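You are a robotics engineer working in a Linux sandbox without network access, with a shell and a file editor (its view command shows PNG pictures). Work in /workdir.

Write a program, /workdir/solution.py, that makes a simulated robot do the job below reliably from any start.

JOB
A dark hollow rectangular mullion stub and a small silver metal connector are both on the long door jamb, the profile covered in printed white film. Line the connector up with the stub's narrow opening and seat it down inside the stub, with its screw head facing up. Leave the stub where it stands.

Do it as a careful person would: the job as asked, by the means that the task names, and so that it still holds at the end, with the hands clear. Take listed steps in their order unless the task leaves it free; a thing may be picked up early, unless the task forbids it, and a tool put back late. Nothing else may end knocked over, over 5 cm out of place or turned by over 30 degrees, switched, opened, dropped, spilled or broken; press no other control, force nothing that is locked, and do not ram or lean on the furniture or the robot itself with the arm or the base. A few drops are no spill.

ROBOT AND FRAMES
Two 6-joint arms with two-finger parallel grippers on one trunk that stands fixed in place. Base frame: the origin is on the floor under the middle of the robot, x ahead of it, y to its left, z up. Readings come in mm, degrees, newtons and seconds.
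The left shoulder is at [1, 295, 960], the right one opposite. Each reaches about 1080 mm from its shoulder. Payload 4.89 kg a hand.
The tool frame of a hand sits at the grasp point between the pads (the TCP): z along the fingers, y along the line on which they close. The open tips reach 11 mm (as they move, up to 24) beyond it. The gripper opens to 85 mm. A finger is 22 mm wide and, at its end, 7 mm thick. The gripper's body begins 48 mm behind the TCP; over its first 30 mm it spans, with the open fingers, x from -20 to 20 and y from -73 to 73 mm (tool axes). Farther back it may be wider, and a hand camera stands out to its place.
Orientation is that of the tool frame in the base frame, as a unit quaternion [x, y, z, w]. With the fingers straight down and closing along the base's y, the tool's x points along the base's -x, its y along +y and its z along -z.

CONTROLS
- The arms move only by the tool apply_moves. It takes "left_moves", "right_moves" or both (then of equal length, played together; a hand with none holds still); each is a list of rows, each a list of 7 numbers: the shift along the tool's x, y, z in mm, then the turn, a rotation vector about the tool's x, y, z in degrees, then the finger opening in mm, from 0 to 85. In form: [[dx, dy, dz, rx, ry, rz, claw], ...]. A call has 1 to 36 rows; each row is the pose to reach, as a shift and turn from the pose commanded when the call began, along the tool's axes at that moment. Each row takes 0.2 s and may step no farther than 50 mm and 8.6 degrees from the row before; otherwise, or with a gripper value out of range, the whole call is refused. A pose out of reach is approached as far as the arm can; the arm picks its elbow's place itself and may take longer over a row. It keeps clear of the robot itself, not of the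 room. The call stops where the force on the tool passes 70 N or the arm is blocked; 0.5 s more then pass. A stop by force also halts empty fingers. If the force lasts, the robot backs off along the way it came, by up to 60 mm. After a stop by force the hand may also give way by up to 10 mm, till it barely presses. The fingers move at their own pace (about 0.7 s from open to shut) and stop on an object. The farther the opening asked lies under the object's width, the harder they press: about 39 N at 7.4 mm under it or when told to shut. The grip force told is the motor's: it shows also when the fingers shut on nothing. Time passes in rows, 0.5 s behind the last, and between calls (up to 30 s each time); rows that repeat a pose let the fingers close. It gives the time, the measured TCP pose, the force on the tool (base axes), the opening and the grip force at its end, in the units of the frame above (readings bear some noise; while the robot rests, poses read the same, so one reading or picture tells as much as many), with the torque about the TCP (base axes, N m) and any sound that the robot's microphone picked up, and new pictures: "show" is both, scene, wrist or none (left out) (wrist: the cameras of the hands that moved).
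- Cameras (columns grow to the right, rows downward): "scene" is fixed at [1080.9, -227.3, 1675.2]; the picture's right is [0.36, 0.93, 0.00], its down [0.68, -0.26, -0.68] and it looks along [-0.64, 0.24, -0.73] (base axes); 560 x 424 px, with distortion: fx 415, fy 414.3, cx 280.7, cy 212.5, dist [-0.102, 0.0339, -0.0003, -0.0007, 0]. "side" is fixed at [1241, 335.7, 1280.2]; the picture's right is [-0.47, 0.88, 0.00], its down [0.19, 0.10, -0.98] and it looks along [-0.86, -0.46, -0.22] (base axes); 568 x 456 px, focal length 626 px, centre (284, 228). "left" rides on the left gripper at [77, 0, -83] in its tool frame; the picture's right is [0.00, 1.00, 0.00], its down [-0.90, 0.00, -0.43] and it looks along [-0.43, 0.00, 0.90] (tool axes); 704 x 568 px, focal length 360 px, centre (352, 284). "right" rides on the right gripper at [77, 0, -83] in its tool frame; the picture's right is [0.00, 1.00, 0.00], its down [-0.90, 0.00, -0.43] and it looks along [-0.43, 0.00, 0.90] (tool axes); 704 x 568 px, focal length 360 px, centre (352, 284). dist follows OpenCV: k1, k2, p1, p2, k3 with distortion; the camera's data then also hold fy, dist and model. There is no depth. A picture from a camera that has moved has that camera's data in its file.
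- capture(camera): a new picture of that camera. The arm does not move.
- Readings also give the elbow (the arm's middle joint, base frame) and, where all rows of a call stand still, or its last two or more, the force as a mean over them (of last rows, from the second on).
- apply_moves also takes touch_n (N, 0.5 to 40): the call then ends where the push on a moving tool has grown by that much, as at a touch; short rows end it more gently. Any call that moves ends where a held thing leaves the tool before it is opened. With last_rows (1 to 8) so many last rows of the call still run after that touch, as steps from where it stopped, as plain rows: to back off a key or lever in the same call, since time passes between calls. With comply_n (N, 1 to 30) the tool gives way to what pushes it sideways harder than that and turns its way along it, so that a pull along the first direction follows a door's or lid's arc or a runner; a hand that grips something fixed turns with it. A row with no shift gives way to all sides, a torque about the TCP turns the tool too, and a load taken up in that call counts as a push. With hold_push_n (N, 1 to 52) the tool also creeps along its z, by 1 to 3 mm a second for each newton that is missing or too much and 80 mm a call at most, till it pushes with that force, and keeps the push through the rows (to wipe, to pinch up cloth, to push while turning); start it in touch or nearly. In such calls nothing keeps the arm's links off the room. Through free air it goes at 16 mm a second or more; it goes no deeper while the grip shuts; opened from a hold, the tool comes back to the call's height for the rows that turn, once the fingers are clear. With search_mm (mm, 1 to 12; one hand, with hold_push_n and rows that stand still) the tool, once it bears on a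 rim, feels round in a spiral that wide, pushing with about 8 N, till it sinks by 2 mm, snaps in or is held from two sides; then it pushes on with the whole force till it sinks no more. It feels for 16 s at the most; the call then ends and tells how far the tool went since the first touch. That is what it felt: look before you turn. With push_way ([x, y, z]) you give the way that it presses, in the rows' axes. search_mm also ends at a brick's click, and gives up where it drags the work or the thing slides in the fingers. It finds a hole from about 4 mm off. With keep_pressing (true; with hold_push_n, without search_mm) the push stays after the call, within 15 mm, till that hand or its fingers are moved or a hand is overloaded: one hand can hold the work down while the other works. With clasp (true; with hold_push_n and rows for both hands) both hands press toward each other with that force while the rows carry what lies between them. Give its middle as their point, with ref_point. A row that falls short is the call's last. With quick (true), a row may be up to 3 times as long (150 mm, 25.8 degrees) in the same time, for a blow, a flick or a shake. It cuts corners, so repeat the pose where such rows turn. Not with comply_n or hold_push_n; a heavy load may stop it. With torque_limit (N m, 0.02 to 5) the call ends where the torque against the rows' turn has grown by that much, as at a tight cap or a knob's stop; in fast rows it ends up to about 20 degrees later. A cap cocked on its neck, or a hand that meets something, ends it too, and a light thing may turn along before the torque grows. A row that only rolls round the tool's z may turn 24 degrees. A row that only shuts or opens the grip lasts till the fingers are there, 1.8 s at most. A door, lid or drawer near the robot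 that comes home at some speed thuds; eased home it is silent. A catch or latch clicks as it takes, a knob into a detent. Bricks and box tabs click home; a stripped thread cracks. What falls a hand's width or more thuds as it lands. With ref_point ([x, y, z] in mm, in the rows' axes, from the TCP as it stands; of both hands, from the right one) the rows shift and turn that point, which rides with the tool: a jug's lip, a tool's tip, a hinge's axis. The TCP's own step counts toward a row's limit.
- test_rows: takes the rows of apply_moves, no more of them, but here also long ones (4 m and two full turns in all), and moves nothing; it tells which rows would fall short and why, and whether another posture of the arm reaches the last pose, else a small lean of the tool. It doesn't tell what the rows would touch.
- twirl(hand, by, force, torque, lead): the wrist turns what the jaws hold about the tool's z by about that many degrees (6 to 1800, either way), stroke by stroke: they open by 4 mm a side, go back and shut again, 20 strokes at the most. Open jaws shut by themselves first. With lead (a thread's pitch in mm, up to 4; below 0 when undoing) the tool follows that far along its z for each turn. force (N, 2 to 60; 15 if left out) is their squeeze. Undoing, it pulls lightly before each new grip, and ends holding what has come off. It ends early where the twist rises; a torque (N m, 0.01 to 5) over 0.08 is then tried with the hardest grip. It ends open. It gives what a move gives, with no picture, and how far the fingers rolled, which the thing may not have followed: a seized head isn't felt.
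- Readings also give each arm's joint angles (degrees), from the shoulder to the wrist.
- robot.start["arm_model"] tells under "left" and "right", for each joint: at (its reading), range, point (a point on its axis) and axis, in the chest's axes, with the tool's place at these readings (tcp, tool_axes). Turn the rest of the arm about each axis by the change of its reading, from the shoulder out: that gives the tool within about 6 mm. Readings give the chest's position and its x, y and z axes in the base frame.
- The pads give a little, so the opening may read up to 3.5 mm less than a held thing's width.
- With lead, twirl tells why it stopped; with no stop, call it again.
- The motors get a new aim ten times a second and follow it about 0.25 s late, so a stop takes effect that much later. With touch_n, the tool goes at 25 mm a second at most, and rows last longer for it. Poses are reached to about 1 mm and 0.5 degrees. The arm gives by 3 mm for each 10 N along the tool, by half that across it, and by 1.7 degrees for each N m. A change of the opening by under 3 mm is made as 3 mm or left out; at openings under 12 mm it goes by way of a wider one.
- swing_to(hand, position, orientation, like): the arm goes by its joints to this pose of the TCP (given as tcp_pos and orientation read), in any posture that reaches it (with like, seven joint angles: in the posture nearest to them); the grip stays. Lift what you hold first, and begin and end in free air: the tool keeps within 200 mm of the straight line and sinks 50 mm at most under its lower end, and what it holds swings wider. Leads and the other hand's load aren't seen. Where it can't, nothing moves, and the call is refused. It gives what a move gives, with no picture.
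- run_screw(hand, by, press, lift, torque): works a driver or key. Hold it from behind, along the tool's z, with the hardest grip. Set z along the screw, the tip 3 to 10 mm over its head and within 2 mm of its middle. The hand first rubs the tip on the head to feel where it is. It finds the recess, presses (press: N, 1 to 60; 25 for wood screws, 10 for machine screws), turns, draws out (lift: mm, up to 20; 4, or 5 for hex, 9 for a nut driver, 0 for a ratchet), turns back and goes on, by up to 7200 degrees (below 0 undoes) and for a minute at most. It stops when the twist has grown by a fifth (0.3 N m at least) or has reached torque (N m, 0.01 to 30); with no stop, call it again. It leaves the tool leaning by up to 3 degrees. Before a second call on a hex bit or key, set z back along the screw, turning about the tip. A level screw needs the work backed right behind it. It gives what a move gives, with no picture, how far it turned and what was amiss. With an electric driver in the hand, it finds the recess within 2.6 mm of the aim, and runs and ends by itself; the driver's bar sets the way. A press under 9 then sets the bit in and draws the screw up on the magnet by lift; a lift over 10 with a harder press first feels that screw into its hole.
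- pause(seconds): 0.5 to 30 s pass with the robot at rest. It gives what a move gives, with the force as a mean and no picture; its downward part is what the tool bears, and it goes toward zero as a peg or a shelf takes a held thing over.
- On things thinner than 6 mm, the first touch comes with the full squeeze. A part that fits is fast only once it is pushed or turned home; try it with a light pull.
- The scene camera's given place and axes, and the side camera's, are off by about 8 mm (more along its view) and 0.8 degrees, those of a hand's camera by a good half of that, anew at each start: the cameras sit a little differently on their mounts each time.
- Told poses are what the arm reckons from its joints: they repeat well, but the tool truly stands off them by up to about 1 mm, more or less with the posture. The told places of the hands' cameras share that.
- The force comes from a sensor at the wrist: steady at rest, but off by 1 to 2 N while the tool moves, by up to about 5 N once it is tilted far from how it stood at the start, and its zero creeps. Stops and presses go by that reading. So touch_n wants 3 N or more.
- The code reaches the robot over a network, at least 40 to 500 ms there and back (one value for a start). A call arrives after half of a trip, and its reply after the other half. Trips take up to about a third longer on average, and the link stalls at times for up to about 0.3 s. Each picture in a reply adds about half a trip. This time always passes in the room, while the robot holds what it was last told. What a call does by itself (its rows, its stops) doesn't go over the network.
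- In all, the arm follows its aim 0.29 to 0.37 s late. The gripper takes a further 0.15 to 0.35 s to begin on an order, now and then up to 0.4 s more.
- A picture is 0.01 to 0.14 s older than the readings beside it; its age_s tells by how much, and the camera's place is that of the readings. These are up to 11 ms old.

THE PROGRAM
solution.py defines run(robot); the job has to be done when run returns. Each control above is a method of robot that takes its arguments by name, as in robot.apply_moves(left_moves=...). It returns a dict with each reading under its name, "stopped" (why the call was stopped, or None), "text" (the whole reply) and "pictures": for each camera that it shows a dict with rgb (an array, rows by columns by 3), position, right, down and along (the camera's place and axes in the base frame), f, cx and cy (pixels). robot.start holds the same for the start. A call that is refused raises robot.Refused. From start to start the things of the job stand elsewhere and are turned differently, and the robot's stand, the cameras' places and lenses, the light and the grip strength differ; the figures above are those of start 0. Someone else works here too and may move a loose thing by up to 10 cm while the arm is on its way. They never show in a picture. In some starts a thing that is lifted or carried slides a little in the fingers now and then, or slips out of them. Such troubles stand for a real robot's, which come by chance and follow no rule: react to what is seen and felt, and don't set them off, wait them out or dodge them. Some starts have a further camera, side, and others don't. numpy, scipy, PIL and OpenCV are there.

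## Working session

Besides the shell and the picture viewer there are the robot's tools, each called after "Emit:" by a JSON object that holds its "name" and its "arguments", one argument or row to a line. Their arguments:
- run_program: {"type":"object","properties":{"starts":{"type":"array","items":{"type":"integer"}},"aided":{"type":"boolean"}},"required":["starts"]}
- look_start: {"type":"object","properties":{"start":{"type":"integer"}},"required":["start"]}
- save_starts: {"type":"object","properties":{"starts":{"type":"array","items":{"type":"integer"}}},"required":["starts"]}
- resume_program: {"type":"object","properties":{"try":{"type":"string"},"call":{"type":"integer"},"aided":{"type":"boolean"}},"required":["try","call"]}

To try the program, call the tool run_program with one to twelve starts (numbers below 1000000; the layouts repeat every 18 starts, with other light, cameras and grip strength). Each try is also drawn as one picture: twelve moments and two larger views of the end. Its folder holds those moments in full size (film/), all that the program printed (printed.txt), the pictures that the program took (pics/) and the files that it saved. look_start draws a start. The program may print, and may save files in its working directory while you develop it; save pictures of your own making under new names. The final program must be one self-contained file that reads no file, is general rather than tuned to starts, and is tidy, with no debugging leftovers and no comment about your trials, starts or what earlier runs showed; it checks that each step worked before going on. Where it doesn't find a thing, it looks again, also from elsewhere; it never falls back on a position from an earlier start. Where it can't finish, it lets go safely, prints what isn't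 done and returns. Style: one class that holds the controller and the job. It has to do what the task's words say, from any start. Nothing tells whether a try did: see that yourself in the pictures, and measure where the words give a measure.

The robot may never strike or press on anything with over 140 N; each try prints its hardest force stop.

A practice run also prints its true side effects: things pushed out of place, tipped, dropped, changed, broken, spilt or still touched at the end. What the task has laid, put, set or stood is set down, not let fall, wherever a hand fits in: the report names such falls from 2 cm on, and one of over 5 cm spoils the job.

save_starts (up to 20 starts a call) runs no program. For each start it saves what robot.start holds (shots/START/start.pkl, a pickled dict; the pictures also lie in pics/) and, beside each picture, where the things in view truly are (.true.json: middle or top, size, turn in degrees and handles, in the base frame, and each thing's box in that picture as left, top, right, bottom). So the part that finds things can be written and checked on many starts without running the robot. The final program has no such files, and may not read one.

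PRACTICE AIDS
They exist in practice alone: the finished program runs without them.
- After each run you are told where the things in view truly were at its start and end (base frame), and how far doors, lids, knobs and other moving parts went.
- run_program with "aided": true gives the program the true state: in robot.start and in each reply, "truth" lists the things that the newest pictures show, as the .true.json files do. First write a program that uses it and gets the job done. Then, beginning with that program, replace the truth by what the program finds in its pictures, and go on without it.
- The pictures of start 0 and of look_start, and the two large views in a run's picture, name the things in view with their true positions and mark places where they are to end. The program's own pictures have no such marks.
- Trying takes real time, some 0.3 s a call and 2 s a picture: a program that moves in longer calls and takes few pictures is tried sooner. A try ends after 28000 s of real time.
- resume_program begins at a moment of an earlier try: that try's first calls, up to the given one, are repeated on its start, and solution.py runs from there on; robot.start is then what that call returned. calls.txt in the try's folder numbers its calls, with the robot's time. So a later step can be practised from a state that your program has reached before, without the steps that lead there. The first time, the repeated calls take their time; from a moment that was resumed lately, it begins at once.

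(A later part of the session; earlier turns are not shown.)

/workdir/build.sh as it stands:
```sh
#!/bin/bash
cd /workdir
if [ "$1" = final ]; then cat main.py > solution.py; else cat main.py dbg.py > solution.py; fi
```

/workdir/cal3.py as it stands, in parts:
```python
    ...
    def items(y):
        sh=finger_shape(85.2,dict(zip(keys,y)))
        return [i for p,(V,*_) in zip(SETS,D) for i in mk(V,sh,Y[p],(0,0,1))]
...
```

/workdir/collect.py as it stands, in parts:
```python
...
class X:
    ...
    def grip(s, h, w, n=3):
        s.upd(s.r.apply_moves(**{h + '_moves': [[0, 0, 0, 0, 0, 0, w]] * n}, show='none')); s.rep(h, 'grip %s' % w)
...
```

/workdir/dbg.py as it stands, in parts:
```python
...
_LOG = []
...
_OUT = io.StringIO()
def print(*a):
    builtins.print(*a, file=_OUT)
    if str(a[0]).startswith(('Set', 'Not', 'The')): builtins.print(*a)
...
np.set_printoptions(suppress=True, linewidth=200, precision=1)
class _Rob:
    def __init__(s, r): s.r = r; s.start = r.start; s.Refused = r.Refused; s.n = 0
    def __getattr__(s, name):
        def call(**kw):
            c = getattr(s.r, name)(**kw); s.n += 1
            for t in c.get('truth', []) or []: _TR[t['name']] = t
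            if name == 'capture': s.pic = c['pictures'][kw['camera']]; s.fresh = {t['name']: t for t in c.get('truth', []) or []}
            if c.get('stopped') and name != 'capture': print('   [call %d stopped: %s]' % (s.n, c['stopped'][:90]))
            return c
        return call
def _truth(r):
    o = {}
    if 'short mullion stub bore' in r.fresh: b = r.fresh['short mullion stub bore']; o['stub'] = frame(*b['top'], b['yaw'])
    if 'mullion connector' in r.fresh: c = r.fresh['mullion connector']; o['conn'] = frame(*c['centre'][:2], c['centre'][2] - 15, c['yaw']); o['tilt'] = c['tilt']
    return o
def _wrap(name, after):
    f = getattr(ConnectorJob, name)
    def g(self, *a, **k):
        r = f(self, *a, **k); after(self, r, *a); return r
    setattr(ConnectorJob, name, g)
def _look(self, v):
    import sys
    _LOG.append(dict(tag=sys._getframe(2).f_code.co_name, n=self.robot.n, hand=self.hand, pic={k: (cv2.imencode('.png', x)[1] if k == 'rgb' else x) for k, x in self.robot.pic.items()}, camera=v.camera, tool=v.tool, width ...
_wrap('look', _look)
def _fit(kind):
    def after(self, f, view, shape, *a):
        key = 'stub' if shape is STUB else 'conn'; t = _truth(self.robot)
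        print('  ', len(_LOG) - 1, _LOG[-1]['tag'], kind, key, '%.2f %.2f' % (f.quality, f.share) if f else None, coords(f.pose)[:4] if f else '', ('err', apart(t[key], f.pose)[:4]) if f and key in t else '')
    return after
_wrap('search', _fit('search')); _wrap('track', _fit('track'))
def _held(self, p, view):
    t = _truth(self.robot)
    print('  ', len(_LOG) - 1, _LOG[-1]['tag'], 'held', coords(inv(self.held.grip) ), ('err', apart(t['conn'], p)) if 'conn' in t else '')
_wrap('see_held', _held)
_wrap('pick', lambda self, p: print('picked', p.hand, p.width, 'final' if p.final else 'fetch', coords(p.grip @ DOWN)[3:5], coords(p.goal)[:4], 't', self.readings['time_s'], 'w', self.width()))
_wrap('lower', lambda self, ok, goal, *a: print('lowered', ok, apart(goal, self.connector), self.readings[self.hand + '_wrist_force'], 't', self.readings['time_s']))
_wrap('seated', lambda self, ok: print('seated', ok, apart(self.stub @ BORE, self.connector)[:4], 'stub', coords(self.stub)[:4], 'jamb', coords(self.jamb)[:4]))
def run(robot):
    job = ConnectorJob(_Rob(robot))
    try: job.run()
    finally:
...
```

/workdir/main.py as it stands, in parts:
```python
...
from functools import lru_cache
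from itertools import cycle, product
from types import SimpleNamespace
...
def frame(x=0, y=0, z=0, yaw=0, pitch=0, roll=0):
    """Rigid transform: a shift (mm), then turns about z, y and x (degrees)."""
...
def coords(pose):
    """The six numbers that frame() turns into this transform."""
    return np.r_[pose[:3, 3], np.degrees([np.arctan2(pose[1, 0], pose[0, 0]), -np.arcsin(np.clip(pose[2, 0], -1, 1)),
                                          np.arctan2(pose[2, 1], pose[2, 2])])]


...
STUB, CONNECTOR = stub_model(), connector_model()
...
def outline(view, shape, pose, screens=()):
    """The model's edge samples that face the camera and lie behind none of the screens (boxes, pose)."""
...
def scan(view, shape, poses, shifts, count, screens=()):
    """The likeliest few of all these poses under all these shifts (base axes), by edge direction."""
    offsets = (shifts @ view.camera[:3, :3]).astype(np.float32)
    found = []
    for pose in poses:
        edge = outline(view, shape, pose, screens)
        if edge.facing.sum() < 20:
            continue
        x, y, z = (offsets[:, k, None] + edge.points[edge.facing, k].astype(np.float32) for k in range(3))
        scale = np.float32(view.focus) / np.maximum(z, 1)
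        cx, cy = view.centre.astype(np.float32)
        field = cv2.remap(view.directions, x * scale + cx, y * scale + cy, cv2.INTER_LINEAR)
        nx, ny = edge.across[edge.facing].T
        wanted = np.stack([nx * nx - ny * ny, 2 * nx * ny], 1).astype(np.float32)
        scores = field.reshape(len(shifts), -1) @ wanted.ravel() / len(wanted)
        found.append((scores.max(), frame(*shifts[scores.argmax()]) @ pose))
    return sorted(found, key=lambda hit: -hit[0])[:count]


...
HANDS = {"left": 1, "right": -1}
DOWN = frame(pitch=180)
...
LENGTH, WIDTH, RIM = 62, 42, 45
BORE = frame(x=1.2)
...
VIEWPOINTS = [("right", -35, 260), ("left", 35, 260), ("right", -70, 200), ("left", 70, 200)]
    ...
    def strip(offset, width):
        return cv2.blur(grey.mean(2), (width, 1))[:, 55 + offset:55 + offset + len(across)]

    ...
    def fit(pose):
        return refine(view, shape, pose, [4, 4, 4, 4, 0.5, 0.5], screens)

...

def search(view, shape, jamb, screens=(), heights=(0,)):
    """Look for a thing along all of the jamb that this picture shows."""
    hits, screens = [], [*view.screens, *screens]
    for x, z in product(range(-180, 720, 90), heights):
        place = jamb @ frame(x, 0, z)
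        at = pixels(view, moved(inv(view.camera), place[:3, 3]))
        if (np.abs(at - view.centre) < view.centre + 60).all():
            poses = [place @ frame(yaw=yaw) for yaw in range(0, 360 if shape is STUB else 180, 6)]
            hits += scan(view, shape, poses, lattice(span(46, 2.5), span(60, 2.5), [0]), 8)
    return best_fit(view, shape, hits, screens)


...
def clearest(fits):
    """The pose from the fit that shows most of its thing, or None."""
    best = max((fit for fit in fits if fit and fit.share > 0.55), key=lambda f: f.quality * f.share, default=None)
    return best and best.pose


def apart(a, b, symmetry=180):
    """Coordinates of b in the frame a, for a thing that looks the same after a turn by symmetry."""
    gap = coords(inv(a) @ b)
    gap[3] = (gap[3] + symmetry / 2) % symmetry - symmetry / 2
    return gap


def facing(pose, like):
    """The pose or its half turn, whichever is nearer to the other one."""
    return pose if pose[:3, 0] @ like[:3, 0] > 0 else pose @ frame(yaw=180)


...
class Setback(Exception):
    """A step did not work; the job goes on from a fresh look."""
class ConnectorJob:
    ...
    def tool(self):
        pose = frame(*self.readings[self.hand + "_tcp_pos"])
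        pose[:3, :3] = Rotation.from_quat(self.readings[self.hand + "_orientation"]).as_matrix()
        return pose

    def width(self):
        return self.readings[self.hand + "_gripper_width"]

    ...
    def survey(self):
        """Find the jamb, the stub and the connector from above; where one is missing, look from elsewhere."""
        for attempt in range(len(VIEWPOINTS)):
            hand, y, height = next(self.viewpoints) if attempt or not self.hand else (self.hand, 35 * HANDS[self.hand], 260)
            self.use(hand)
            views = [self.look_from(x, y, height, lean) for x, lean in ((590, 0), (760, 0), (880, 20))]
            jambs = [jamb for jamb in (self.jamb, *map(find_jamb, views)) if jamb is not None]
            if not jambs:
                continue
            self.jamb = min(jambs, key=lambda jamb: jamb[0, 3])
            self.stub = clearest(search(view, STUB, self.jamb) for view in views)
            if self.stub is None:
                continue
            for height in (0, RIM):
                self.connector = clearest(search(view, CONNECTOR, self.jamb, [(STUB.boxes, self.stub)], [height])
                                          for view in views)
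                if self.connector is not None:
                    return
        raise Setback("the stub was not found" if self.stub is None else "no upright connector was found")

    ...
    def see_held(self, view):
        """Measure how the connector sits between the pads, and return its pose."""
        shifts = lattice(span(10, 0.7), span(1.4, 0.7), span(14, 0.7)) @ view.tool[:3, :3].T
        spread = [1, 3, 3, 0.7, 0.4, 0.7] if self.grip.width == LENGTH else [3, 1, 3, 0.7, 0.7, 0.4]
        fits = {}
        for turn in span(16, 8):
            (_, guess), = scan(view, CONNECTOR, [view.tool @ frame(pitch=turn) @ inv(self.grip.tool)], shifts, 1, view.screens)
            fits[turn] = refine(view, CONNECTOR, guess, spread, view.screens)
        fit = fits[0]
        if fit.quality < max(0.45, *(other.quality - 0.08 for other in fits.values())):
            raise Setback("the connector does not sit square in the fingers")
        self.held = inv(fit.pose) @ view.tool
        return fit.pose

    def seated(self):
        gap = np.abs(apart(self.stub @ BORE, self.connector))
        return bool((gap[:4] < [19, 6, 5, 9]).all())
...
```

```bash
cd /workdir && export OMP_NUM_THREADS=1 && python - <<'E'
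s=open('main.py').read()
def rep(a,b):
    global s
    assert s.count(a)==1,(s.count(a),a)
    s=s.replace(a,b)
rep('''        for attempt in range(len(VIEWPOINTS)):
            hand, y, height = next(self.viewpoints) if attempt or not self.hand else (self.hand, 35 * HANDS[self.hand], 260)
''','''        for hand, y, height in islice(self.viewpoints, len(VIEWPOINTS)):
''')
rep('import cycle, product','import cycle, islice, product')
rep('''            for height in (0, RIM):
                self.connector = clearest(search(view, CONNECTOR, self.jamb, [(STUB.boxes, self.stub)], [height])
                                          for view in views)
''','''            for ground in (self.jamb, frame(z=RIM) @ self.jamb):
                self.connector = clearest(search(view, CONNECTOR, ground, [(STUB.boxes, self.stub)]) for view in views)
''')
rep('''def search(view, shape, jamb, screens=(), heights=(0,)):''','''def search(view, shape, jamb, screens=()):''')
rep('''    for x, z in product(range(-180, 720, 90), heights):
        place = jamb @ frame(x, 0, z)
''','''    for x in range(-180, 720, 90):
        place = jamb @ frame(x)
''')
rep('''        edge = outline(view, shape, pose, screens)
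        if edge.facing.sum() < 20:
            continue
''','''        edge = outline(view, shape, pose, screens)
        if edge.facing.sum() < 20:
            found.append((-1, pose))
            continue
''')
rep('''            (_, guess), = scan(view, CONNECTOR, [view.tool @ frame(pitch=turn) @ inv(self.grip.tool)], shifts, 1, view.screens)
''','''            expected = view.tool @ frame(pitch=turn) @ inv(self.grip.tool)
            (_, guess), = scan(view, CONNECTOR, [expected], shifts, 1, view.screens)
''')
rep('''        self.held = inv(fit.pose) @ view.tool
        return fit.pose
''','''        self.held = inv(fit.pose) @ view.tool
        if norm(apart(self.grip.tool, self.held)[:3]) > 11:
            raise Setback("the connector has slid to the finger tips")
        return fit.pose
''')
open('main.py','w').write(s)
d=open('dbg.py').read()
d=d[:d.index('class _Rob')]+'''class _Rob:
    def __init__(s, r): s.r = r; s.start = r.start; s.Refused = r.Refused; s.n = 0; s.last = {}; s.fresh = {}
    def __getattr__(s, name):
        def call(**kw):
            c = getattr(s.r, name)(**kw); s.n += 1
            T = {t['name']: t for t in c.get('truth', []) or []}
            for k, f in (('short mullion stub bore', 'top'), ('mullion connector', 'centre')):
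                if k in T:
                    p = np.array([*T[k][f], T[k]['yaw'], T[k].get('tilt', 0) or 0], float)
                    if k in s.last and np.abs(p - s.last[k]).max() > 1.5 and (f == 'top' or s.job.held is None): print('   [call %d %s: %s moved %s -> %s]' % (s.n, name, k, s.last[k], p))
                    s.last[k] = p
            if name == 'capture': s.pic = c['pictures'][kw['camera']]; s.fresh = T
            if c.get('stopped') and name != 'capture': print('   [call %d stopped: %s]' % (s.n, c['stopped'][:90]))
            if 'thud' in c['text']: print('   [call %d thud]' % s.n)
            return c
        return call
def _truth(r):
    o = {}
    if 'short mullion stub bore' in r.fresh: b = r.fresh['short mullion stub bore']; o['stub'] = frame(*b['top'], b['yaw'])
    if 'mullion connector' in r.fresh: c = r.fresh['mullion connector']; o['conn'] = frame(*c['centre'][:2], c['centre'][2] - 15, c['yaw']); o['tilt'] = c['tilt']
    return o
def _wrap(name, after):
    f = getattr(ConnectorJob, name)
    def g(self, *a, **k):
        r = f(self, *a, **k); after(self, r, *a); return r
    setattr(ConnectorJob, name, g)
def _look(self, v):
    import sys
    v.id = len(_LOG)
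    _LOG.append(dict(tag=sys._getframe(2).f_code.co_name, n=self.robot.n, hand=self.hand, pic={k: (cv2.imencode('.png', x)[1] if k == 'rgb' else x) for k, x in self.robot.pic.items()}, camera=v.camera, tool=v.tool, width=self.width(), truth=_truth(self.robot), stub=self.stub, conn=self.connector, held=self.held, grip=self.grip and vars(self.grip), jamb=self.jamb, rd={k: x for k, x in self.readings.items() if k.startswith(self.hand) or k == 'time_s'}))
_wrap('look', _look)
def _fit(kind):
    fn = globals()[kind]
    def g(view, shape, *a):
        f = fn(view, shape, *a); key = 'stub' if shape is STUB else 'conn'; t = _LOG[view.id]['truth']
        if f or kind == 'track': print('  ', view.id, _LOG[view.id]['tag'], kind, key, '%.2f %.2f' % (f.quality, f.share) if f else None, coords(f.pose)[:4] if f else '', 'err %s' % apart(t[key], f.pose)[:4] if f and key in t else '')
        return f
    globals()[kind] = g
_fit('search'); _fit('track')
def _held(self, p, view):
    t = _truth(self.robot)
    print('  ', view.id, _LOG[-1]['tag'], 'held', coords(self.grip.tool @ inv(self.held)), 'err %s' % apart(t['conn'], p) if 'conn' in t else '')
_wrap('see_held', _held)
_wrap('aim', lambda self, r: print('plan', r[0].grip.hand, r[0].grip.width, 'final' if r[0].final else 'fetch', coords(r[0].grip.tool @ DOWN)[3:5], coords(r[0].goal)[:4], 't', self.readings['time_s']))
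_wrap('lower', lambda self, ok, goal, *a: print('lowered', ok, apart(goal, self.tool() @ inv(self.held)), self.readings[self.hand + '_wrist_force'], 't', self.readings['time_s']))
_wrap('seated', lambda self, ok: print('seated', ok, apart(self.stub @ BORE, self.connector)[:4], 'stub', coords(self.stub)[:4], 'jamb', coords(self.jamb)[:4]))
def run(robot):
    job = ConnectorJob(_Rob(robot)); job.robot.job = job
    try: job.run()
    finally:
        pickle.dump(_LOG, open('log.pkl', 'wb')); print('t', job.readings['time_s'], 'cpu', round(time.process_time())); open('dbg.txt','w').write(_OUT.getvalue())
'''
open('dbg.py','w').write(d)
E
./build.sh && python -c "import solution"
```

```text
(no output)
```

Emit:
{"name": "run_program", "arguments": {
  "starts": [20,28,33,23,1,24,12,35,34,32],
  "aided": true
}}

```text
start 20: the program ran to its end; ended at 100 s after 55 calls; force stops 0; side effects: none; picture: runs/011_start20/film.png
truly, at the start (base frame, mm): mullion connector middle [902.0, -10.0, 990.0], turned 172.0 degrees; short mullion stub bore top [582.0, -29.0, 975.0], turned 133.0 degrees; short mullion stub middle [579.0, -26.0, 997.0], turned 133.0 degrees; jamb end channel middle [524.0, -2.0, 959.0], slid to 7.0 (shut 0.0, open 20.0); driver bit middle [533.0, -377.0, 810.0], turned 4.0 degrees; driver bit middle [533.0, -388.0, 810.0], turned 4.0 degrees; short black offcut middle [584.0, -372.0, 812.0], turned 16.0 degrees; small bit box middle [533.0, -383.0, 807.0], turned -86.0 degrees; tall white offcut middle [561.0, -419.0, 815.0], turned -71.0 degrees; teal tapping block middle [616.0, -389.0, 813.0], turned -70.0 degrees; long grey offcut middle [425.0, -401.0, 805.0], turned -80.0 degrees
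truly, at the end (base frame, mm): mullion connector middle [581.0, -28.0, 990.0], turned 133.0 degrees; short mullion stub bore top [582.0, -29.0, 975.0], turned 133.0 degrees
truly, parts that move: jamb end channel slides from 0 (shut) to 20 (open) mm: 7 at the start, 7 to 7 on the way, 7 at the end; first connector far cheek slides from 0 (shut) to 3 (open) mm: 3.2 at the start, 3.2 to 3.2 on the way, 3.2 at the end; first connector screw turns from 0 (shut) to 1800 (open) degrees: 1800 at the start, 1800 to 1800 on the way, 1800 at the end; first connector near cheek slides from 0 (shut) to 3 (open) mm: 3.2 at the start, 3.2 to 3.2 on the way, 3.2 at the end; first connector screw shank slides from 0 (shut) to 4 (open) mm: 4 at the start, 4 to 4 on the way, 4 at the end
The connector is seated in the stub, screw head up.

start 28: the program ran to its end; ended at 66 s after 35 calls; force stops 0; side effects: none; picture: runs/011_start28/film.png
truly, at the start (base frame, mm): mullion connector middle [751.0, -49.0, 990.0], turned -20.0 degrees; short mullion stub bore top [633.0, -32.0, 975.0], turned -146.0 degrees; jamb end channel middle [524.0, -52.0, 959.0], slid to 7.0 (shut 0.0, open 20.0); short mullion stub middle [630.0, -34.0, 997.0], turned -146.0 degrees; first connector screw middle [751.0, -49.0, 1004.0], turned to 1800.0 degrees (shut 0.0, open 1800.0); first connector far cheek middle [758.0, -32.0, 992.0], slid to 3.2 (shut 0.0, open 3.0); first connector near cheek middle [744.0, -66.0, 992.0], slid to 3.2 (shut 0.0, open 3.0)
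truly, at the end (base frame, mm): mullion connector middle [632.0, -32.0, 990.0], turned 35.0 degrees; short mullion stub bore top [633.0, -32.0, 975.0], turned -146.0 degrees
truly, parts that move: jamb end channel slides from 0 (shut) to 20 (open) mm: 7 at the start, 7 to 7 on the way, 7 at the end; first connector screw turns from 0 (shut) to 1800 (open) degrees: 1800 at the start, 1800 to 1800 on the way, 1800 at the end; first connector far cheek slides from 0 (shut) to 3 (open) mm: 3.2 at the start, 3.2 to 3.2 on the way, 3.2 at the end; first connector near cheek slides from 0 (shut) to 3 (open) mm: 3.2 at the start, 3.2 to 3.2 on the way, 3.2 at the end; first connector screw shank slides from 0 (shut) to 4 (open) mm: 4 at the start, 4 to 4 on the way, 4 at the end
The connector is seated in the stub, screw head up.

start 33: the program ran to its end; ended at 115 s after 58 calls; force stops 0; side effects: none; picture: runs/011_start33/film.png
truly, at the start (base frame, mm): mullion connector middle [946.0, 69.0, 990.0], turned 122.0 degrees; short mullion stub bore top [651.0, 57.0, 975.0], turned -148.0 degrees; jamb end channel middle [574.0, 48.0, 959.0], slid to 7.0 (shut 0.0, open 20.0); short mullion stub middle [648.0, 55.0, 997.0], turned -148.0 degrees
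truly, at the end (base frame, mm): mullion connector middle [650.0, 58.0, 990.0], turned -148.0 degrees; short mullion stub bore top [651.0, 57.0, 975.0], turned -148.0 degrees
truly, parts that move: jamb end channel slides from 0 (shut) to 20 (open) mm: 7 at the start, 7 to 7 on the way, 7 at the end; first connector far cheek slides from 0 (shut) to 3 (open) mm: 3.2 at the start, 3.2 to 3.2 on the way, 3.2 at the end; first connector screw turns from 0 (shut) to 1800 (open) degrees: 1800 at the start, 1800 to 1800 on the way, 1800 at the end; first connector near cheek slides from 0 (shut) to 3 (open) mm: 3.2 at the start, 3.2 to 3.2 on the way, 3.2 at the end
The connector is seated in the stub, screw head up.

start 23: the program ran to its end; ended at 104 s after 56 calls; force stops 0; side effects: none; picture: runs/011_start23/film.png
truly, at the start (base frame, mm): mullion connector middle [953.0, -59.0, 990.0], turned 81.0 degrees; short mullion stub bore top [600.0, -36.0, 975.0], turned -106.0 degrees; jamb end channel middle [524.0, -52.0, 959.0], slid to 7.0 (shut 0.0, open 20.0); short mullion stub middle [599.0, -40.0, 997.0], turned -106.0 degrees
truly, at the end (base frame, mm): mullion connector middle [600.0, -38.0, 990.0], turned 74.0 degrees; short mullion stub bore top [600.0, -36.0, 975.0], turned -106.0 degrees
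truly, parts that move: jamb end channel slides from 0 (shut) to 20 (open) mm: 7 at the start, 7 to 7 on the way, 7 at the end; first connector far cheek slides from 0 (shut) to 3 (open) mm: 3.2 at the start, 3.2 to 3.2 on the way, 3.2 at the end; first connector screw turns from 0 (shut) to 1800 (open) degrees: 1800 at the start, 1800 to 1800 on the way, 1800 at the end; first connector near cheek slides from 0 (shut) to 3 (open) mm: 3.2 at the start, 3.2 to 3.2 on the way, 3.2 at the end
The connector is seated in the stub, screw head up.

start 1: the program ran to its end; ended at 102 s after 55 calls; force stops 0; side effects: none; picture: runs/011_start1/film.png
truly, at the start (base frame, mm): mullion connector middle [991.0, 3.0, 990.0], turned 43.0 degrees; short mullion stub bore top [650.0, -30.0, 975.0], turned 180.0 degrees; short mullion stub middle [646.0, -30.0, 997.0], turned 180.0 degrees; jamb end channel middle [574.0, -2.0, 959.0], slid to 7.0 (shut 0.0, open 20.0); driver bit middle [583.0, -377.0, 810.0], turned 4.0 degrees; driver bit middle [583.0, -388.0, 810.0], turned 4.0 degrees; short black offcut middle [634.0, -372.0, 812.0], turned 16.0 degrees; small bit box middle [583.0, -383.0, 807.0], turned -86.0 degrees; long grey offcut middle [475.0, -401.0, 805.0], turned -80.0 degrees
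truly, at the end (base frame, mm): mullion connector middle [648.0, -30.0, 990.0], turned 0.0 degrees; short mullion stub bore top [649.0, -30.0, 975.0], turned 180.0 degrees
truly, parts that move: jamb end channel slides from 0 (shut) to 20 (open) mm: 7 at the start, 7 to 7 on the way, 7 at the end; first connector far cheek slides from 0 (shut) to 3 (open) mm: 3.2 at the start, 3.2 to 3.2 on the way, 3.2 at the end; first connector screw turns from 0 (shut) to 1800 (open) degrees: 1800 at the start, 1800 to 1800 on the way, 1800 at the end; first connector near cheek slides from 0 (shut) to 3 (open) mm: 3.2 at the start, 3.2 to 3.2 on the way, 3.2 at the end
The connector is seated in the stub, screw head up.

start 24: the program ran to its end; ended at 70 s after 38 calls; force stops 0; side effects: none; picture: runs/011_start24/film.png
truly, at the start (base frame, mm): mullion connector middle [905.0, 41.0, 990.0], turned -116.0 degrees; short mullion stub bore top [698.0, 61.0, 975.0], turned -73.0 degrees; jamb end channel middle [524.0, 48.0, 959.0], slid to 7.0 (shut 0.0, open 20.0); short mullion stub middle [699.0, 57.0, 997.0], turned -73.0 degrees; driver bit middle [533.0, -327.0, 810.0], turned 4.0 degrees; driver bit middle [534.0, -337.0, 810.0], turned 4.0 degrees; short black offcut middle [584.0, -322.0, 812.0], turned 16.0 degrees
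truly, at the end (base frame, mm): mullion connector middle [698.0, 60.0, 990.0], turned -73.0 degrees; short mullion stub bore top [698.0, 60.0, 975.0], turned -73.0 degrees
truly, parts that move: jamb end channel slides from 0 (shut) to 20 (open) mm: 7 at the start, 7 to 7 on the way, 7 at the end; first connector near cheek slides from 0 (shut) to 3 (open) mm: 3.2 at the start, 3.2 to 3.2 on the way, 3.2 at the end; first connector screw turns from 0 (shut) to 1800 (open) degrees: 1800 at the start, 1800 to 1800 on the way, 1800 at the end; first connector far cheek slides from 0 (shut) to 3 (open) mm: 3.2 at the start, 3.2 to 3.2 on the way, 3.2 at the end; first connector screw shank slides from 0 (shut) to 4 (open) mm: 4 at the start, 4 to 4 on the way, 4 at the end
The connector is seated in the stub, screw head up.

start 12: the program ran to its end; ended at 64 s after 34 calls; force stops 0; side effects: none; picture: runs/011_start12/film.png
truly, at the start (base frame, mm): mullion connector middle [759.0, -12.0, 990.0], turned -84.0 degrees; short mullion stub bore top [544.0, 23.0, 975.0], turned -91.0 degrees; short mullion stub middle [544.0, 19.0, 997.0], turned -91.0 degrees; jamb end channel middle [524.0, -2.0, 959.0], slid to 7.0 (shut 0.0, open 20.0); first connector near cheek middle [741.0, -14.0, 992.0], slid to 3.2 (shut 0.0, open 3.0)
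truly, at the end (base frame, mm): mullion connector middle [544.0, 22.0, 990.0], turned -91.0 degrees; short mullion stub bore top [544.0, 23.0, 975.0], turned -91.0 degrees
truly, parts that move: jamb end channel slides from 0 (shut) to 20 (open) mm: 7 at the start, 7 to 7 on the way, 7 at the end; first connector near cheek slides from 0 (shut) to 3 (open) mm: 3.2 at the start, 3.2 to 3.2 on the way, 3.2 at the end; first connector screw turns from 0 (shut) to 1800 (open) degrees: 1800 at the start, 1800 to 1800 on the way, 1800 at the end; first connector far cheek slides from 0 (shut) to 3 (open) mm: 3.2 at the start, 3.2 to 3.2 on the way, 3.2 at the end
The connector is seated in the stub, screw head up.

start 35: the program ran to its end; ended at 99 s after 56 calls; force stops 0; side effects: none; picture: runs/011_start35/film.png
truly, at the start (base frame, mm): mullion connector middle [959.0, 38.0, 990.0], turned -11.0 degrees; short mullion stub bore top [611.0, -20.0, 975.0], turned 180.0 degrees; short mullion stub middle [607.0, -20.0, 997.0], turned 180.0 degrees; jamb end channel middle [524.0, -2.0, 959.0], slid to 7.0 (shut 0.0, open 20.0); driver bit middle [533.0, -377.0, 810.0], turned 4.0 degrees; short black offcut middle [584.0, -372.0, 812.0], turned 16.0 degrees; driver bit middle [533.0, -388.0, 810.0], turned 4.0 degrees; small bit box middle [533.0, -383.0, 807.0], turned -86.0 degrees; teal tapping block middle [616.0, -389.0, 813.0], turned -70.0 degrees; tall white offcut middle [561.0, -419.0, 815.0], turned -71.0 degrees
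truly, at the end (base frame, mm): mullion connector middle [610.0, -20.0, 990.0], turned 0.0 degrees; short mullion stub bore top [611.0, -20.0, 975.0], turned -180.0 degrees
truly, parts that move: jamb end channel slides from 0 (shut) to 20 (open) mm: 7 at the start, 7 to 7 on the way, 7 at the end; first connector near cheek slides from 0 (shut) to 3 (open) mm: 3.2 at the start, 3.2 to 3.2 on the way, 3.2 at the end; first connector screw turns from 0 (shut) to 1800 (open) degrees: 1800 at the start, 1800 to 1800 on the way, 1800 at the end; first connector far cheek slides from 0 (shut) to 3 (open) mm: 3.2 at the start, 3.2 to 3.2 on the way, 3.2 at the end
The connector is seated in the stub, screw head up.

start 34: the program ran to its end; ended at 128 s after 58 calls; force stops 0; side effects: none; picture: runs/011_start34/film.png
truly, at the start (base frame, mm): mullion connector middle [968.0, 10.0, 990.0], turned 103.0 degrees; short mullion stub bore top [640.0, 4.0, 975.0], turned 7.0 degrees; jamb end channel middle [524.0, -2.0, 959.0], slid to 7.0 (shut 0.0, open 20.0); short mullion stub middle [644.0, 5.0, 997.0], turned 7.0 degrees
truly, at the end (base frame, mm): mullion connector middle [641.0, 5.0, 990.0], turned -173.0 degrees; short mullion stub bore top [640.0, 4.0, 975.0], turned 7.0 degrees
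truly, parts that move: jamb end channel slides from 0 (shut) to 20 (open) mm: 7 at the start, 7 to 7 on the way, 7 at the end; first connector far cheek slides from 0 (shut) to 3 (open) mm: 3.2 at the start, 3.2 to 3.2 on the way, 3.2 at the end; first connector screw turns from 0 (shut) to 1800 (open) degrees: 1800 at the start, 1800 to 1800 on the way, 1800 at the end; first connector near cheek slides from 0 (shut) to 3 (open) mm: 3.2 at the start, 3.2 to 3.2 on the way, 3.2 at the end; first connector screw shank slides from 0 (shut) to 4 (open) mm: 4 at the start, 4 to 4 on the way, 4 at the end
The connector is seated in the stub, screw head up.

start 32: the program ran to its end; ended at 110 s after 59 calls; force stops 0; side effects: none; picture: runs/011_start32/film.png
truly, at the start (base frame, mm): mullion connector middle [960.0, 79.0, 990.0], turned -83.0 degrees; short mullion stub bore top [840.0, 60.0, 975.0], turned -156.0 degrees; jamb end channel middle [524.0, 48.0, 959.0], slid to 7.0 (shut 0.0, open 20.0)
truly, at the end (base frame, mm): mullion connector middle [839.0, 59.0, 990.0], turned 24.0 degrees; short mullion stub bore top [840.0, 60.0, 975.0], turned -156.0 degrees
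truly, parts that move: jamb end channel slides from 0 (shut) to 20 (open) mm: 7 at the start, 7 to 7 on the way, 7 at the end; first connector near cheek slides from 0 (shut) to 3 (open) mm: 3.2 at the start, 3.2 to 3.2 on the way, 3.2 at the end; first connector screw turns from 0 (shut) to 1800 (open) degrees: 1800 at the start, 1800 to 1800 on the way, 1800 at the end; first connector far cheek slides from 0 (shut) to 3 (open) mm: 3.2 at the start, 3.2 to 3.2 on the way, 3.2 at the end
The connector is seated in the stub, screw head up.
```

```bash
cd /workdir && cat > st.py <<'E'
import sys,glob,re,numpy as np
np.set_printoptions(suppress=True,linewidth=200,precision=1)
def nums(s): return np.array([float(x) for x in re.findall(r'-?\d+\.?\d*',s)])
for pat in sys.argv[1:]:
  for f in sorted(glob.glob(f'runs/{pat}*/dbg.txt')):
    T=open(f).read().split('\n'); out=[]; q={'stub':9,'conn':9}; pz=None
    for l in T:
        m=re.search(r'(aim|pick|line_up|insert) track (stub|conn) (\d\.\d+)',l)
        if m: q[m[2]]=min(q[m[2]],float(m[3]))
        if l.startswith('plan'): w=l.split(); out.append('%s%s/%d'%(w[1][0],w[2],nums(l)[2])); pz=np.zeros(3)
        m=re.search(r'(\w+) held (\[.*?\])',l)
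        if m:
            z=nums(m[2])[:3]
            if abs(z[2]-pz[2])>3.5: out.append('SLIDE@%s %s'%(m[1],z))
            pz=z
        if 'line_up held' in l: out.append('.')
        if l.startswith(('Set','Not','The connector did')): out.append(l.upper())
        if 'moved' in l:
            n=nums(l.split('moved')[1]); 
            if 'stub' in l or np.abs(n[:5]-n[5:]).max()>8 : out.append(l.strip()) if 'stub' in l or 'capture' in l else None
        if 'thud' in l: out.append('THUD')
        if 'stopped' in l and 'as much as' not in l: out.append(l.strip())
        if l.startswith('seated True'): out.append('OK %s'%nums(l)[:4])
        if l.startswith('t '): out.append(l)
    print(f.split('/')[1][4:],'q',q['stub'],q['conn'],' '.join(out))
E
python st.py 011; cat runs/011_start24/dbg.txt
```

```text
start1 q 0.75 0.64 l62/40 l62/5 . . OK [-0.5  0.  -0.3 -0.6] t 102.2 cpu 10
start12 q 0.78 0.67 r62/0 SLIDE@line_up [-0.1  0.4 -6.3] . OK [ 0.1  0.3 -0.9  0.4] t 63.9 cpu 8
start20 q 0.8 0.69 r42/25 r62/0 . . OK [-0.6  0.6  0.4 -0.2] t 100.2 cpu 9
start23 q 0.83 0.69 r62/30 r62/0 . . OK [ 0.6  0.4 -1.1  0.2] t 104.3 cpu 9
start24 q 0.75 0.62 l62/-15 . . OK [-0.7 -1.8  1.6 -0.5] t 69.5 cpu 8
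start28 q 0.84 0.67 r62/0 . OK [-0.   0.8  1.3  0.7] t 65.8 cpu 8
start32 q 0.64 0.72 l62/30 l62/10 . . OK [-0.4 -0.3 -1.4  0.1] t 110.2 cpu 10
start33 q 0.67 0.59 l42/25 l62/0 . . OK [-0.8 -1.7  0.1 -0.1] t 115.0 cpu 10
start34 q 0.72 0.64 l62/45 l62/0 . . OK [ 0.  -0.2  0.   0.4] t 128.2 cpu 9
start35 q 0.75 0.64 r42/50 [call 27 apply_moves: short mullion stub bore moved [611. -20. 975. 180.   0.] -> [ 611.  -20.  975. -180.    0.]] r62/0 . . OK [-0.2 -0.1 -0.9 -0.5] t 98.5 cpu 9
   0 look_from search stub 0.83 1.00 [697.4  60.8 973.9 -72.6] err [ 0.1 -0.6 -1.1  0.4]
   1 look_from search stub 0.79 1.04 [697.4  60.6 974.4 -72.6] err [ 0.2 -0.7 -0.6  0.4]
   1 look_from search conn 0.66 1.00 [903.7  40.3 975.4  64.5] err [ 1.2 -0.9  0.4  0.5]
   2 look_from search conn 0.64 1.00 [904.6  40.2 975.7  64.6] err [ 0.9 -0.1  0.7  0.6]
seated False [ 79.8 190.8   1.1 -42.9] stub [697.4  60.6 974.4 -72.6] jamb [525.3  49.  975.7  -0. ]
   3 aim track stub None  
   3 aim track conn 0.65 1.00 [904.3  41.9 975.2  64.8] err [-0.5 -1.   0.2  0.8]
plan left 62 final [-90. -15.] [697.8  59.5 974.4 107.4] t 35.5
   4 pick track conn 0.62 1.00 [905.1  41.5 974.8  64.9] err [-0.5 -0.2 -0.2  0.9]
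   5 carry held [-0.  -1.6  0.4  0.3 -0.2  0.3] err [-0.5 -0.5 -0.5  0.   0.3  0.4]
   6 line_up held [ 0.  -1.2  0.5 -0.  -0.3  0.3] err [-0.3  0.2 -0.  -0.2 -0.5 -0.2]
   6 line_up track stub 0.78 0.72 [698.2  61.1 974.5 -72.5] err [-0.1  0.3 -0.5  0.5]
   7 line_up held [-0.  -1.4  0.4 -0.  -0.2  0.4] err [ 0.   0.2  0.5 -0.1  0.1 -0. ]
   7 line_up track stub 0.83 0.69 [698.1  61.1 974.8 -72.5] err [-0.   0.1 -0.2  0.5]
   [call 32 stopped: stopped in row 15 (left hand): the force on the tool changed by as much as was asked; the ]
lowered True [-0.1  0.2  0.7 -0.1  0.1  0.3] [0.7, -0.3, 1.9] t 57.3
   8 insert track stub 0.75 1.00 [698.   60.8 974.5 -72.4] err [-0.7  0.3 -0.5  0.6]
   8 insert track conn 0.64 0.60 [696.5  59.8 976.2 107.1] err [-0.2 -1.5  1.2  0.1]
seated True [-0.7 -1.8  1.6 -0.5] stub [698.   60.8 974.5 -72.4] jamb [525.3  49.  975.7  -0. ]
The connector is seated in the stub, screw head up.
t 69.5 cpu 8
```

Emit:
{"name": "run_program", "arguments": {
  "starts": [36,37,38,39,40,41,42,43,44,45,46,47],
  "aided": true
}}

```text
start 36: the program ran to its end; ended at 124 s after 59 calls; force stops 0; side effects: none; picture: runs/012_start36/film.png
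truly, at the start (base frame, mm): mullion connector middle [825.0, -8.0, 990.0], turned 79.0 degrees; short mullion stub bore top [600.0, 14.0, 975.0], turned 108.0 degrees; short mullion stub middle [599.0, 18.0, 997.0], turned 108.0 degrees; jamb end channel middle [524.0, -2.0, 959.0], slid to 7.0 (shut 0.0, open 20.0); driver bit middle [533.0, -377.0, 810.0], turned 4.0 degrees; driver bit middle [533.0, -388.0, 810.0], turned 4.0 degrees; short black offcut middle [584.0, -372.0, 812.0], turned 16.0 degrees; small bit box middle [533.0, -383.0, 807.0], turned -86.0 degrees; tall white offcut middle [561.0, -419.0, 815.0], turned -71.0 degrees
truly, at the end (base frame, mm): mullion connector middle [601.0, 15.0, 990.0], turned 107.0 degrees; short mullion stub bore top [600.0, 15.0, 975.0], turned 108.0 degrees
truly, parts that move: jamb end channel slides from 0 (shut) to 20 (open) mm: 7 at the start, 7 to 7 on the way, 7 at the end; first connector far cheek slides from 0 (shut) to 3 (open) mm: 3.2 at the start, 3.2 to 3.2 on the way, 3.2 at the end; first connector screw turns from 0 (shut) to 1800 (open) degrees: 1800 at the start, 1800 to 1800 on the way, 1800 at the end; first connector near cheek slides from 0 (shut) to 3 (open) mm: 3.2 at the start, 3.2 to 3.2 on the way, 3.2 at the end; first connector screw shank slides from 0 (shut) to 4 (open) mm: 4 at the start, 4 to 4 on the way, 4 at the end
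Setback: the connector slipped out of the fingers.
The connector is seated in the stub, screw head up.

start 37: the program ran to its end; ended at 91 s after 53 calls; force stops 0; side effects: none; picture: runs/012_start37/film.png
truly, at the start (base frame, mm): mullion connector middle [991.0, 3.0, 990.0], turned 43.0 degrees; short mullion stub bore top [650.0, -30.0, 975.0], turned 180.0 degrees; short mullion stub middle [646.0, -30.0, 997.0], turned 180.0 degrees; jamb end channel middle [574.0, -2.0, 959.0], slid to 7.0 (shut 0.0, open 20.0)
truly, at the end (base frame, mm): mullion connector middle [649.0, -30.0, 990.0], turned 0.0 degrees; short mullion stub bore top [650.0, -30.0, 975.0], turned 180.0 degrees
truly, parts that move: jamb end channel slides from 0 (shut) to 20 (open) mm: 7 at the start, 7 to 7 on the way, 7 at the end; first connector far cheek slides from 0 (shut) to 3 (open) mm: 3.2 at the start, 3.2 to 3.2 on the way, 3.2 at the end; first connector screw turns from 0 (shut) to 1800 (open) degrees: 1800 at the start, 1800 to 1800 on the way, 1800 at the end; first connector near cheek slides from 0 (shut) to 3 (open) mm: 3.2 at the start, 3.2 to 3.2 on the way, 3.2 at the end
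The connector is seated in the stub, screw head up.

start 38: the program ran to its end; ended at 169 s after 90 calls; force stops 0; side effects: none; picture: runs/012_start38/film.png
truly, at the start (base frame, mm): mullion connector middle [902.0, -10.0, 990.0], turned 172.0 degrees; short mullion stub bore top [582.0, -29.0, 975.0], turned 133.0 degrees; jamb end channel middle [524.0, -2.0, 959.0], slid to 7.0 (shut 0.0, open 20.0); short mullion stub middle [579.0, -26.0, 997.0], turned 133.0 degrees
truly, at the end (base frame, mm): mullion connector middle [580.0, -28.0, 990.0], turned 133.0 degrees; short mullion stub bore top [581.0, -27.0, 975.0], turned 133.0 degrees
truly, parts that move: jamb end channel slides from 0 (shut) to 20 (open) mm: 7 at the start, 7 to 7 on the way, 7 at the end; first connector far cheek slides from 0 (shut) to 3 (open) mm: 3.2 at the start, 3.2 to 3.2 on the way, 3.2 at the end; first connector screw turns from 0 (shut) to 1800 (open) degrees: 1800 at the start, 1800 to 1800 on the way, 1800 at the end; first connector near cheek slides from 0 (shut) to 3 (open) mm: 3.2 at the start, 3.2 to 3.2 on the way, 3.2 at the end
Setback: the connector slipped out of the fingers.
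Setback: the connector slipped out of the fingers.
The connector is seated in the stub, screw head up.

start 39: the program ran to its end; ended at 97 s after 53 calls; force stops 0; side effects: none; picture: runs/012_start39/film.png
truly, at the start (base frame, mm): mullion connector middle [882.0, 16.0, 990.0], turned 139.0 degrees; short mullion stub bore top [613.0, 8.0, 975.0], turned -102.0 degrees; short mullion stub middle [612.0, 4.0, 997.0], turned -102.0 degrees; jamb end channel middle [574.0, -2.0, 959.0], slid to 7.0 (shut 0.0, open 20.0)
truly, at the end (base frame, mm): mullion connector middle [613.0, 7.0, 990.0], turned 78.0 degrees; short mullion stub bore top [613.0, 7.0, 975.0], turned -102.0 degrees
truly, parts that move: jamb end channel slides from 0 (shut) to 20 (open) mm: 7 at the start, 7 to 7 on the way, 7 at the end; first connector far cheek slides from 0 (shut) to 3 (open) mm: 3.2 at the start, 3.2 to 3.2 on the way, 3.2 at the end; first connector screw turns from 0 (shut) to 1800 (open) degrees: 1800 at the start, 1800 to 1800 on the way, 1800 at the end; first connector near cheek slides from 0 (shut) to 3 (open) mm: 3.2 at the start, 3.2 to 3.2 on the way, 3.2 at the end
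The connector is seated in the stub, screw head up.

start 40: the program ran to its end; ended at 100 s after 55 calls; force stops 0; side effects: none; picture: runs/012_start40/film.png
truly, at the start (base frame, mm): mullion connector middle [736.0, -28.0, 990.0], turned 17.0 degrees; short mullion stub bore top [591.0, 9.0, 975.0], turned 154.0 degrees; short mullion stub middle [587.0, 11.0, 997.0], turned 154.0 degrees; jamb end channel middle [524.0, -2.0, 959.0], slid to 7.0 (shut 0.0, open 20.0); first connector far cheek middle [730.0, -10.0, 992.0], slid to 3.2 (shut 0.0, open 3.0); first connector screw middle [736.0, -28.0, 1004.0], turned to 1800.0 degrees (shut 0.0, open 1800.0); first connector near cheek middle [742.0, -46.0, 992.0], slid to 3.2 (shut 0.0, open 3.0)
truly, at the end (base frame, mm): mullion connector middle [590.0, 10.0, 990.0], turned -25.0 degrees; short mullion stub bore top [590.0, 9.0, 975.0], turned 155.0 degrees
truly, parts that move: jamb end channel slides from 0 (shut) to 20 (open) mm: 7 at the start, 7 to 7 on the way, 7 at the end; first connector far cheek slides from 0 (shut) to 3 (open) mm: 3.2 at the start, 3.2 to 3.2 on the way, 3.2 at the end; first connector screw turns from 0 (shut) to 1800 (open) degrees: 1800 at the start, 1800 to 1800 on the way, 1800 at the end; first connector near cheek slides from 0 (shut) to 3 (open) mm: 3.2 at the start, 3.2 to 3.2 on the way, 3.2 at the end; first connector screw shank slides from 0 (shut) to 4 (open) mm: 4 at the start, 4 to 4 on the way, 4 at the end
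Setback: the connector slipped out of the fingers.
The connector is seated in the stub, screw head up.

start 41: the program ran to its end; ended at 101 s after 55 calls; force stops 0; side effects: none; picture: runs/012_start41/film.png
truly, at the start (base frame, mm): mullion connector middle [953.0, -59.0, 990.0], turned 81.0 degrees; short mullion stub bore top [600.0, -36.0, 975.0], turned -106.0 degrees; short mullion stub middle [599.0, -40.0, 997.0], turned -106.0 degrees; jamb end channel middle [524.0, -52.0, 959.0], slid to 7.0 (shut 0.0, open 20.0)
truly, at the end (base frame, mm): mullion connector middle [600.0, -37.0, 990.0], turned 74.0 degrees; short mullion stub bore top [600.0, -36.0, 975.0], turned -106.0 degrees
truly, parts that move: jamb end channel slides from 0 (shut) to 20 (open) mm: 7 at the start, 7 to 7 on the way, 7 at the end; first connector far cheek slides from 0 (shut) to 3 (open) mm: 3.2 at the start, 3.2 to 3.2 on the way, 3.2 at the end; first connector screw turns from 0 (shut) to 1800 (open) degrees: 1800 at the start, 1800 to 1800 on the way, 1800 at the end; first connector near cheek slides from 0 (shut) to 3 (open) mm: 3.2 at the start, 3.2 to 3.2 on the way, 3.2 at the end
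The connector is seated in the stub, screw head up.

start 42: the program ran to its end; ended at 78 s after 38 calls; force stops 0; side effects: none; picture: runs/012_start42/film.png
truly, at the start (base frame, mm): mullion connector middle [905.0, 41.0, 990.0], turned -116.0 degrees; short mullion stub bore top [698.0, 61.0, 975.0], turned -73.0 degrees; jamb end channel middle [524.0, 48.0, 959.0], slid to 7.0 (shut 0.0, open 20.0); short mullion stub middle [699.0, 57.0, 997.0], turned -73.0 degrees
truly, at the end (base frame, mm): mullion connector middle [698.0, 60.0, 990.0], turned -73.0 degrees; short mullion stub bore top [698.0, 61.0, 975.0], turned -73.0 degrees
truly, parts that move: jamb end channel slides from 0 (shut) to 20 (open) mm: 7 at the start, 7 to 7 on the way, 7 at the end; first connector near cheek slides from 0 (shut) to 3 (open) mm: 3.2 at the start, 3.2 to 3.2 on the way, 3.2 at the end; first connector screw turns from 0 (shut) to 1800 (open) degrees: 1800 at the start, 1800 to 1800 on the way, 1800 at the end; first connector far cheek slides from 0 (shut) to 3 (open) mm: 3.2 at the start, 3.2 to 3.2 on the way, 3.2 at the end; first connector screw shank slides from 0 (shut) to 4 (open) mm: 4 at the start, 4 to 4 on the way, 4 at the end
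The connector is seated in the stub, screw head up.

start 43: the program ran to its end; ended at 196 s after 103 calls; force stops 0; side effects: none; picture: runs/012_start43/film.png
truly, at the start (base frame, mm): mullion connector middle [902.0, -39.0, 990.0], turned -157.0 degrees; short mullion stub bore top [747.0, -52.0, 975.0], turned 84.0 degrees; jamb end channel middle [524.0, -52.0, 959.0], slid to 7.0 (shut 0.0, open 20.0); short mullion stub middle [747.0, -48.0, 997.0], turned 84.0 degrees
truly, at the end (base frame, mm): mullion connector middle [747.0, -51.0, 990.0], turned -96.0 degrees; short mullion stub bore top [747.0, -52.0, 975.0], turned 84.0 degrees
truly, parts that move: jamb end channel slides from 0 (shut) to 20 (open) mm: 7 at the start, 7 to 7 on the way, 7 at the end; first connector screw turns from 0 (shut) to 1800 (open) degrees: 1800 at the start, 1800 to 1800 on the way, 1800 at the end; first connector near cheek slides from 0 (shut) to 3 (open) mm: 3.2 at the start, 3.2 to 3.2 on the way, 3.2 at the end; first connector far cheek slides from 0 (shut) to 3 (open) mm: 3.2 at the start, 3.2 to 3.2 on the way, 3.2 at the end; first connector screw shank slides from 0 (shut) to 4 (open) mm: 4 at the start, 4 to 4 on the way, 4 at the end
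Setback: the connector slipped out of the fingers.
Setback: the connector slipped out of the fingers.
The connector is seated in the stub, screw head up.

start 44: the program ran to its end; ended at 93 s after 52 calls; force stops 0; side effects: none; picture: runs/012_start44/film.png
truly, at the start (base frame, mm): mullion connector middle [900.0, -27.0, 990.0], turned 166.0 degrees; short mullion stub bore top [631.0, -5.0, 975.0], turned -21.0 degrees; jamb end channel middle [524.0, -2.0, 959.0], slid to 7.0 (shut 0.0, open 20.0); short mullion stub middle [635.0, -6.0, 997.0], turned -21.0 degrees
truly, at the end (base frame, mm): mullion connector middle [632.0, -5.0, 990.0], turned 159.0 degrees; short mullion stub bore top [631.0, -5.0, 975.0], turned -21.0 degrees
truly, parts that move: jamb end channel slides from 0 (shut) to 20 (open) mm: 7 at the start, 7 to 7 on the way, 7 at the end; first connector far cheek slides from 0 (shut) to 3 (open) mm: 3.2 at the start, 3.2 to 3.2 on the way, 3.2 at the end; first connector screw turns from 0 (shut) to 1800 (open) degrees: 1800 at the start, 1800 to 1800 on the way, 1800 at the end; first connector near cheek slides from 0 (shut) to 3 (open) mm: 3.2 at the start, 3.2 to 3.2 on the way, 3.2 at the end
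The connector is seated in the stub, screw head up.

start 45: the program ran to its end; ended at 72 s after 34 calls; force stops 0; side effects: none; picture: runs/012_start45/film.png
truly, at the start (base frame, mm): mullion connector middle [878.0, -36.0, 990.0], turned -27.0 degrees; short mullion stub bore top [737.0, -34.0, 975.0], turned -75.0 degrees; jamb end channel middle [524.0, -52.0, 959.0], slid to 7.0 (shut 0.0, open 20.0); short mullion stub middle [738.0, -38.0, 997.0], turned -75.0 degrees; first connector near cheek middle [870.0, -53.0, 992.0], slid to 3.2 (shut 0.0, open 3.0); driver bit middle [533.0, -427.0, 810.0], turned 4.0 degrees; short black offcut middle [584.0, -422.0, 812.0], turned 16.0 degrees; first connector screw middle [878.0, -36.0, 1004.0], turned to 1800.0 degrees (shut 0.0, open 1800.0); driver bit middle [533.0, -438.0, 810.0], turned 4.0 degrees
truly, at the end (base frame, mm): mullion connector middle [738.0, -35.0, 990.0], turned -74.0 degrees; short mullion stub bore top [737.0, -35.0, 975.0], turned -74.0 degrees
truly, parts that move: jamb end channel slides from 0 (shut) to 20 (open) mm: 7 at the start, 7 to 7 on the way, 7 at the end; first connector near cheek slides from 0 (shut) to 3 (open) mm: 3.2 at the start, 3.2 to 3.2 on the way, 3.2 at the end; first connector screw turns from 0 (shut) to 1800 (open) degrees: 1800 at the start, 1800 to 1800 on the way, 1800 at the end; first connector far cheek slides from 0 (shut) to 3 (open) mm: 3.2 at the start, 3.2 to 3.2 on the way, 3.2 at the end; first connector screw shank slides from 0 (shut) to 4 (open) mm: 4 at the start, 4 to 4 on the way, 4 at the end
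The connector is seated in the stub, screw head up.

start 46: the program ran to its end; ended at 157 s after 85 calls; force stops 0; side effects: none; picture: runs/012_start46/film.png
truly, at the start (base frame, mm): mullion connector middle [751.0, -49.0, 990.0], turned -21.0 degrees; short mullion stub bore top [633.0, -32.0, 975.0], turned -146.0 degrees; jamb end channel middle [524.0, -52.0, 959.0], slid to 7.0 (shut 0.0, open 20.0); short mullion stub middle [630.0, -34.0, 997.0], turned -146.0 degrees; first connector near cheek middle [744.0, -67.0, 992.0], slid to 3.2 (shut 0.0, open 3.0); first connector screw middle [751.0, -49.0, 1004.0], turned to 1800.0 degrees (shut 0.0, open 1800.0); first connector far cheek middle [758.0, -32.0, 992.0], slid to 3.2 (shut 0.0, open 3.0)
truly, at the end (base frame, mm): mullion connector middle [632.0, -32.0, 990.0], turned 34.0 degrees; short mullion stub bore top [633.0, -33.0, 975.0], turned -146.0 degrees
truly, parts that move: jamb end channel slides from 0 (shut) to 20 (open) mm: 7 at the start, 7 to 7 on the way, 7 at the end; first connector near cheek slides from 0 (shut) to 3 (open) mm: 3.2 at the start, 3.2 to 3.2 on the way, 3.2 at the end; first connector screw turns from 0 (shut) to 1800 (open) degrees: 1800 at the start, 1800 to 1800 on the way, 1800 at the end; first connector far cheek slides from 0 (shut) to 3 (open) mm: 3.2 at the start, 3.2 to 3.2 on the way, 3.2 at the end
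Setback: the connector slipped out of the fingers.
The connector is seated in the stub, screw head up.

start 47: the program ran to its end; ended at 147 s after 76 calls; force stops 0; side effects: none; picture: runs/012_start47/film.png
truly, at the start (base frame, mm): mullion connector middle [975.0, 47.0, 990.0], turned -146.0 degrees; short mullion stub bore top [588.0, 38.0, 975.0], turned 47.0 degrees; short mullion stub middle [591.0, 41.0, 997.0], turned 47.0 degrees; jamb end channel middle [524.0, 48.0, 959.0], slid to 7.0 (shut 0.0, open 20.0)
truly, at the end (base frame, mm): mullion connector middle [589.0, 38.0, 990.0], turned -133.0 degrees; short mullion stub bore top [588.0, 38.0, 975.0], turned 47.0 degrees
truly, parts that move: jamb end channel slides from 0 (shut) to 20 (open) mm: 7 at the start, 7 to 7 on the way, 7 at the end; first connector near cheek slides from 0 (shut) to 3 (open) mm: 3.2 at the start, 3.2 to 3.2 on the way, 3.2 at the end; first connector screw turns from 0 (shut) to 1800 (open) degrees: 1800 at the start, 1800 to 1800 on the way, 1800 at the end; first connector far cheek slides from 0 (shut) to 3 (open) mm: 3.2 at the start, 3.2 to 3.2 on the way, 3.2 at the end; first connector screw shank slides from 0 (shut) to 4 (open) mm: 4 at the start, 4 to 4 on the way, 4 at the end
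Setback: the connector slipped out of the fingers.
The connector is seated in the stub, screw head up.
```

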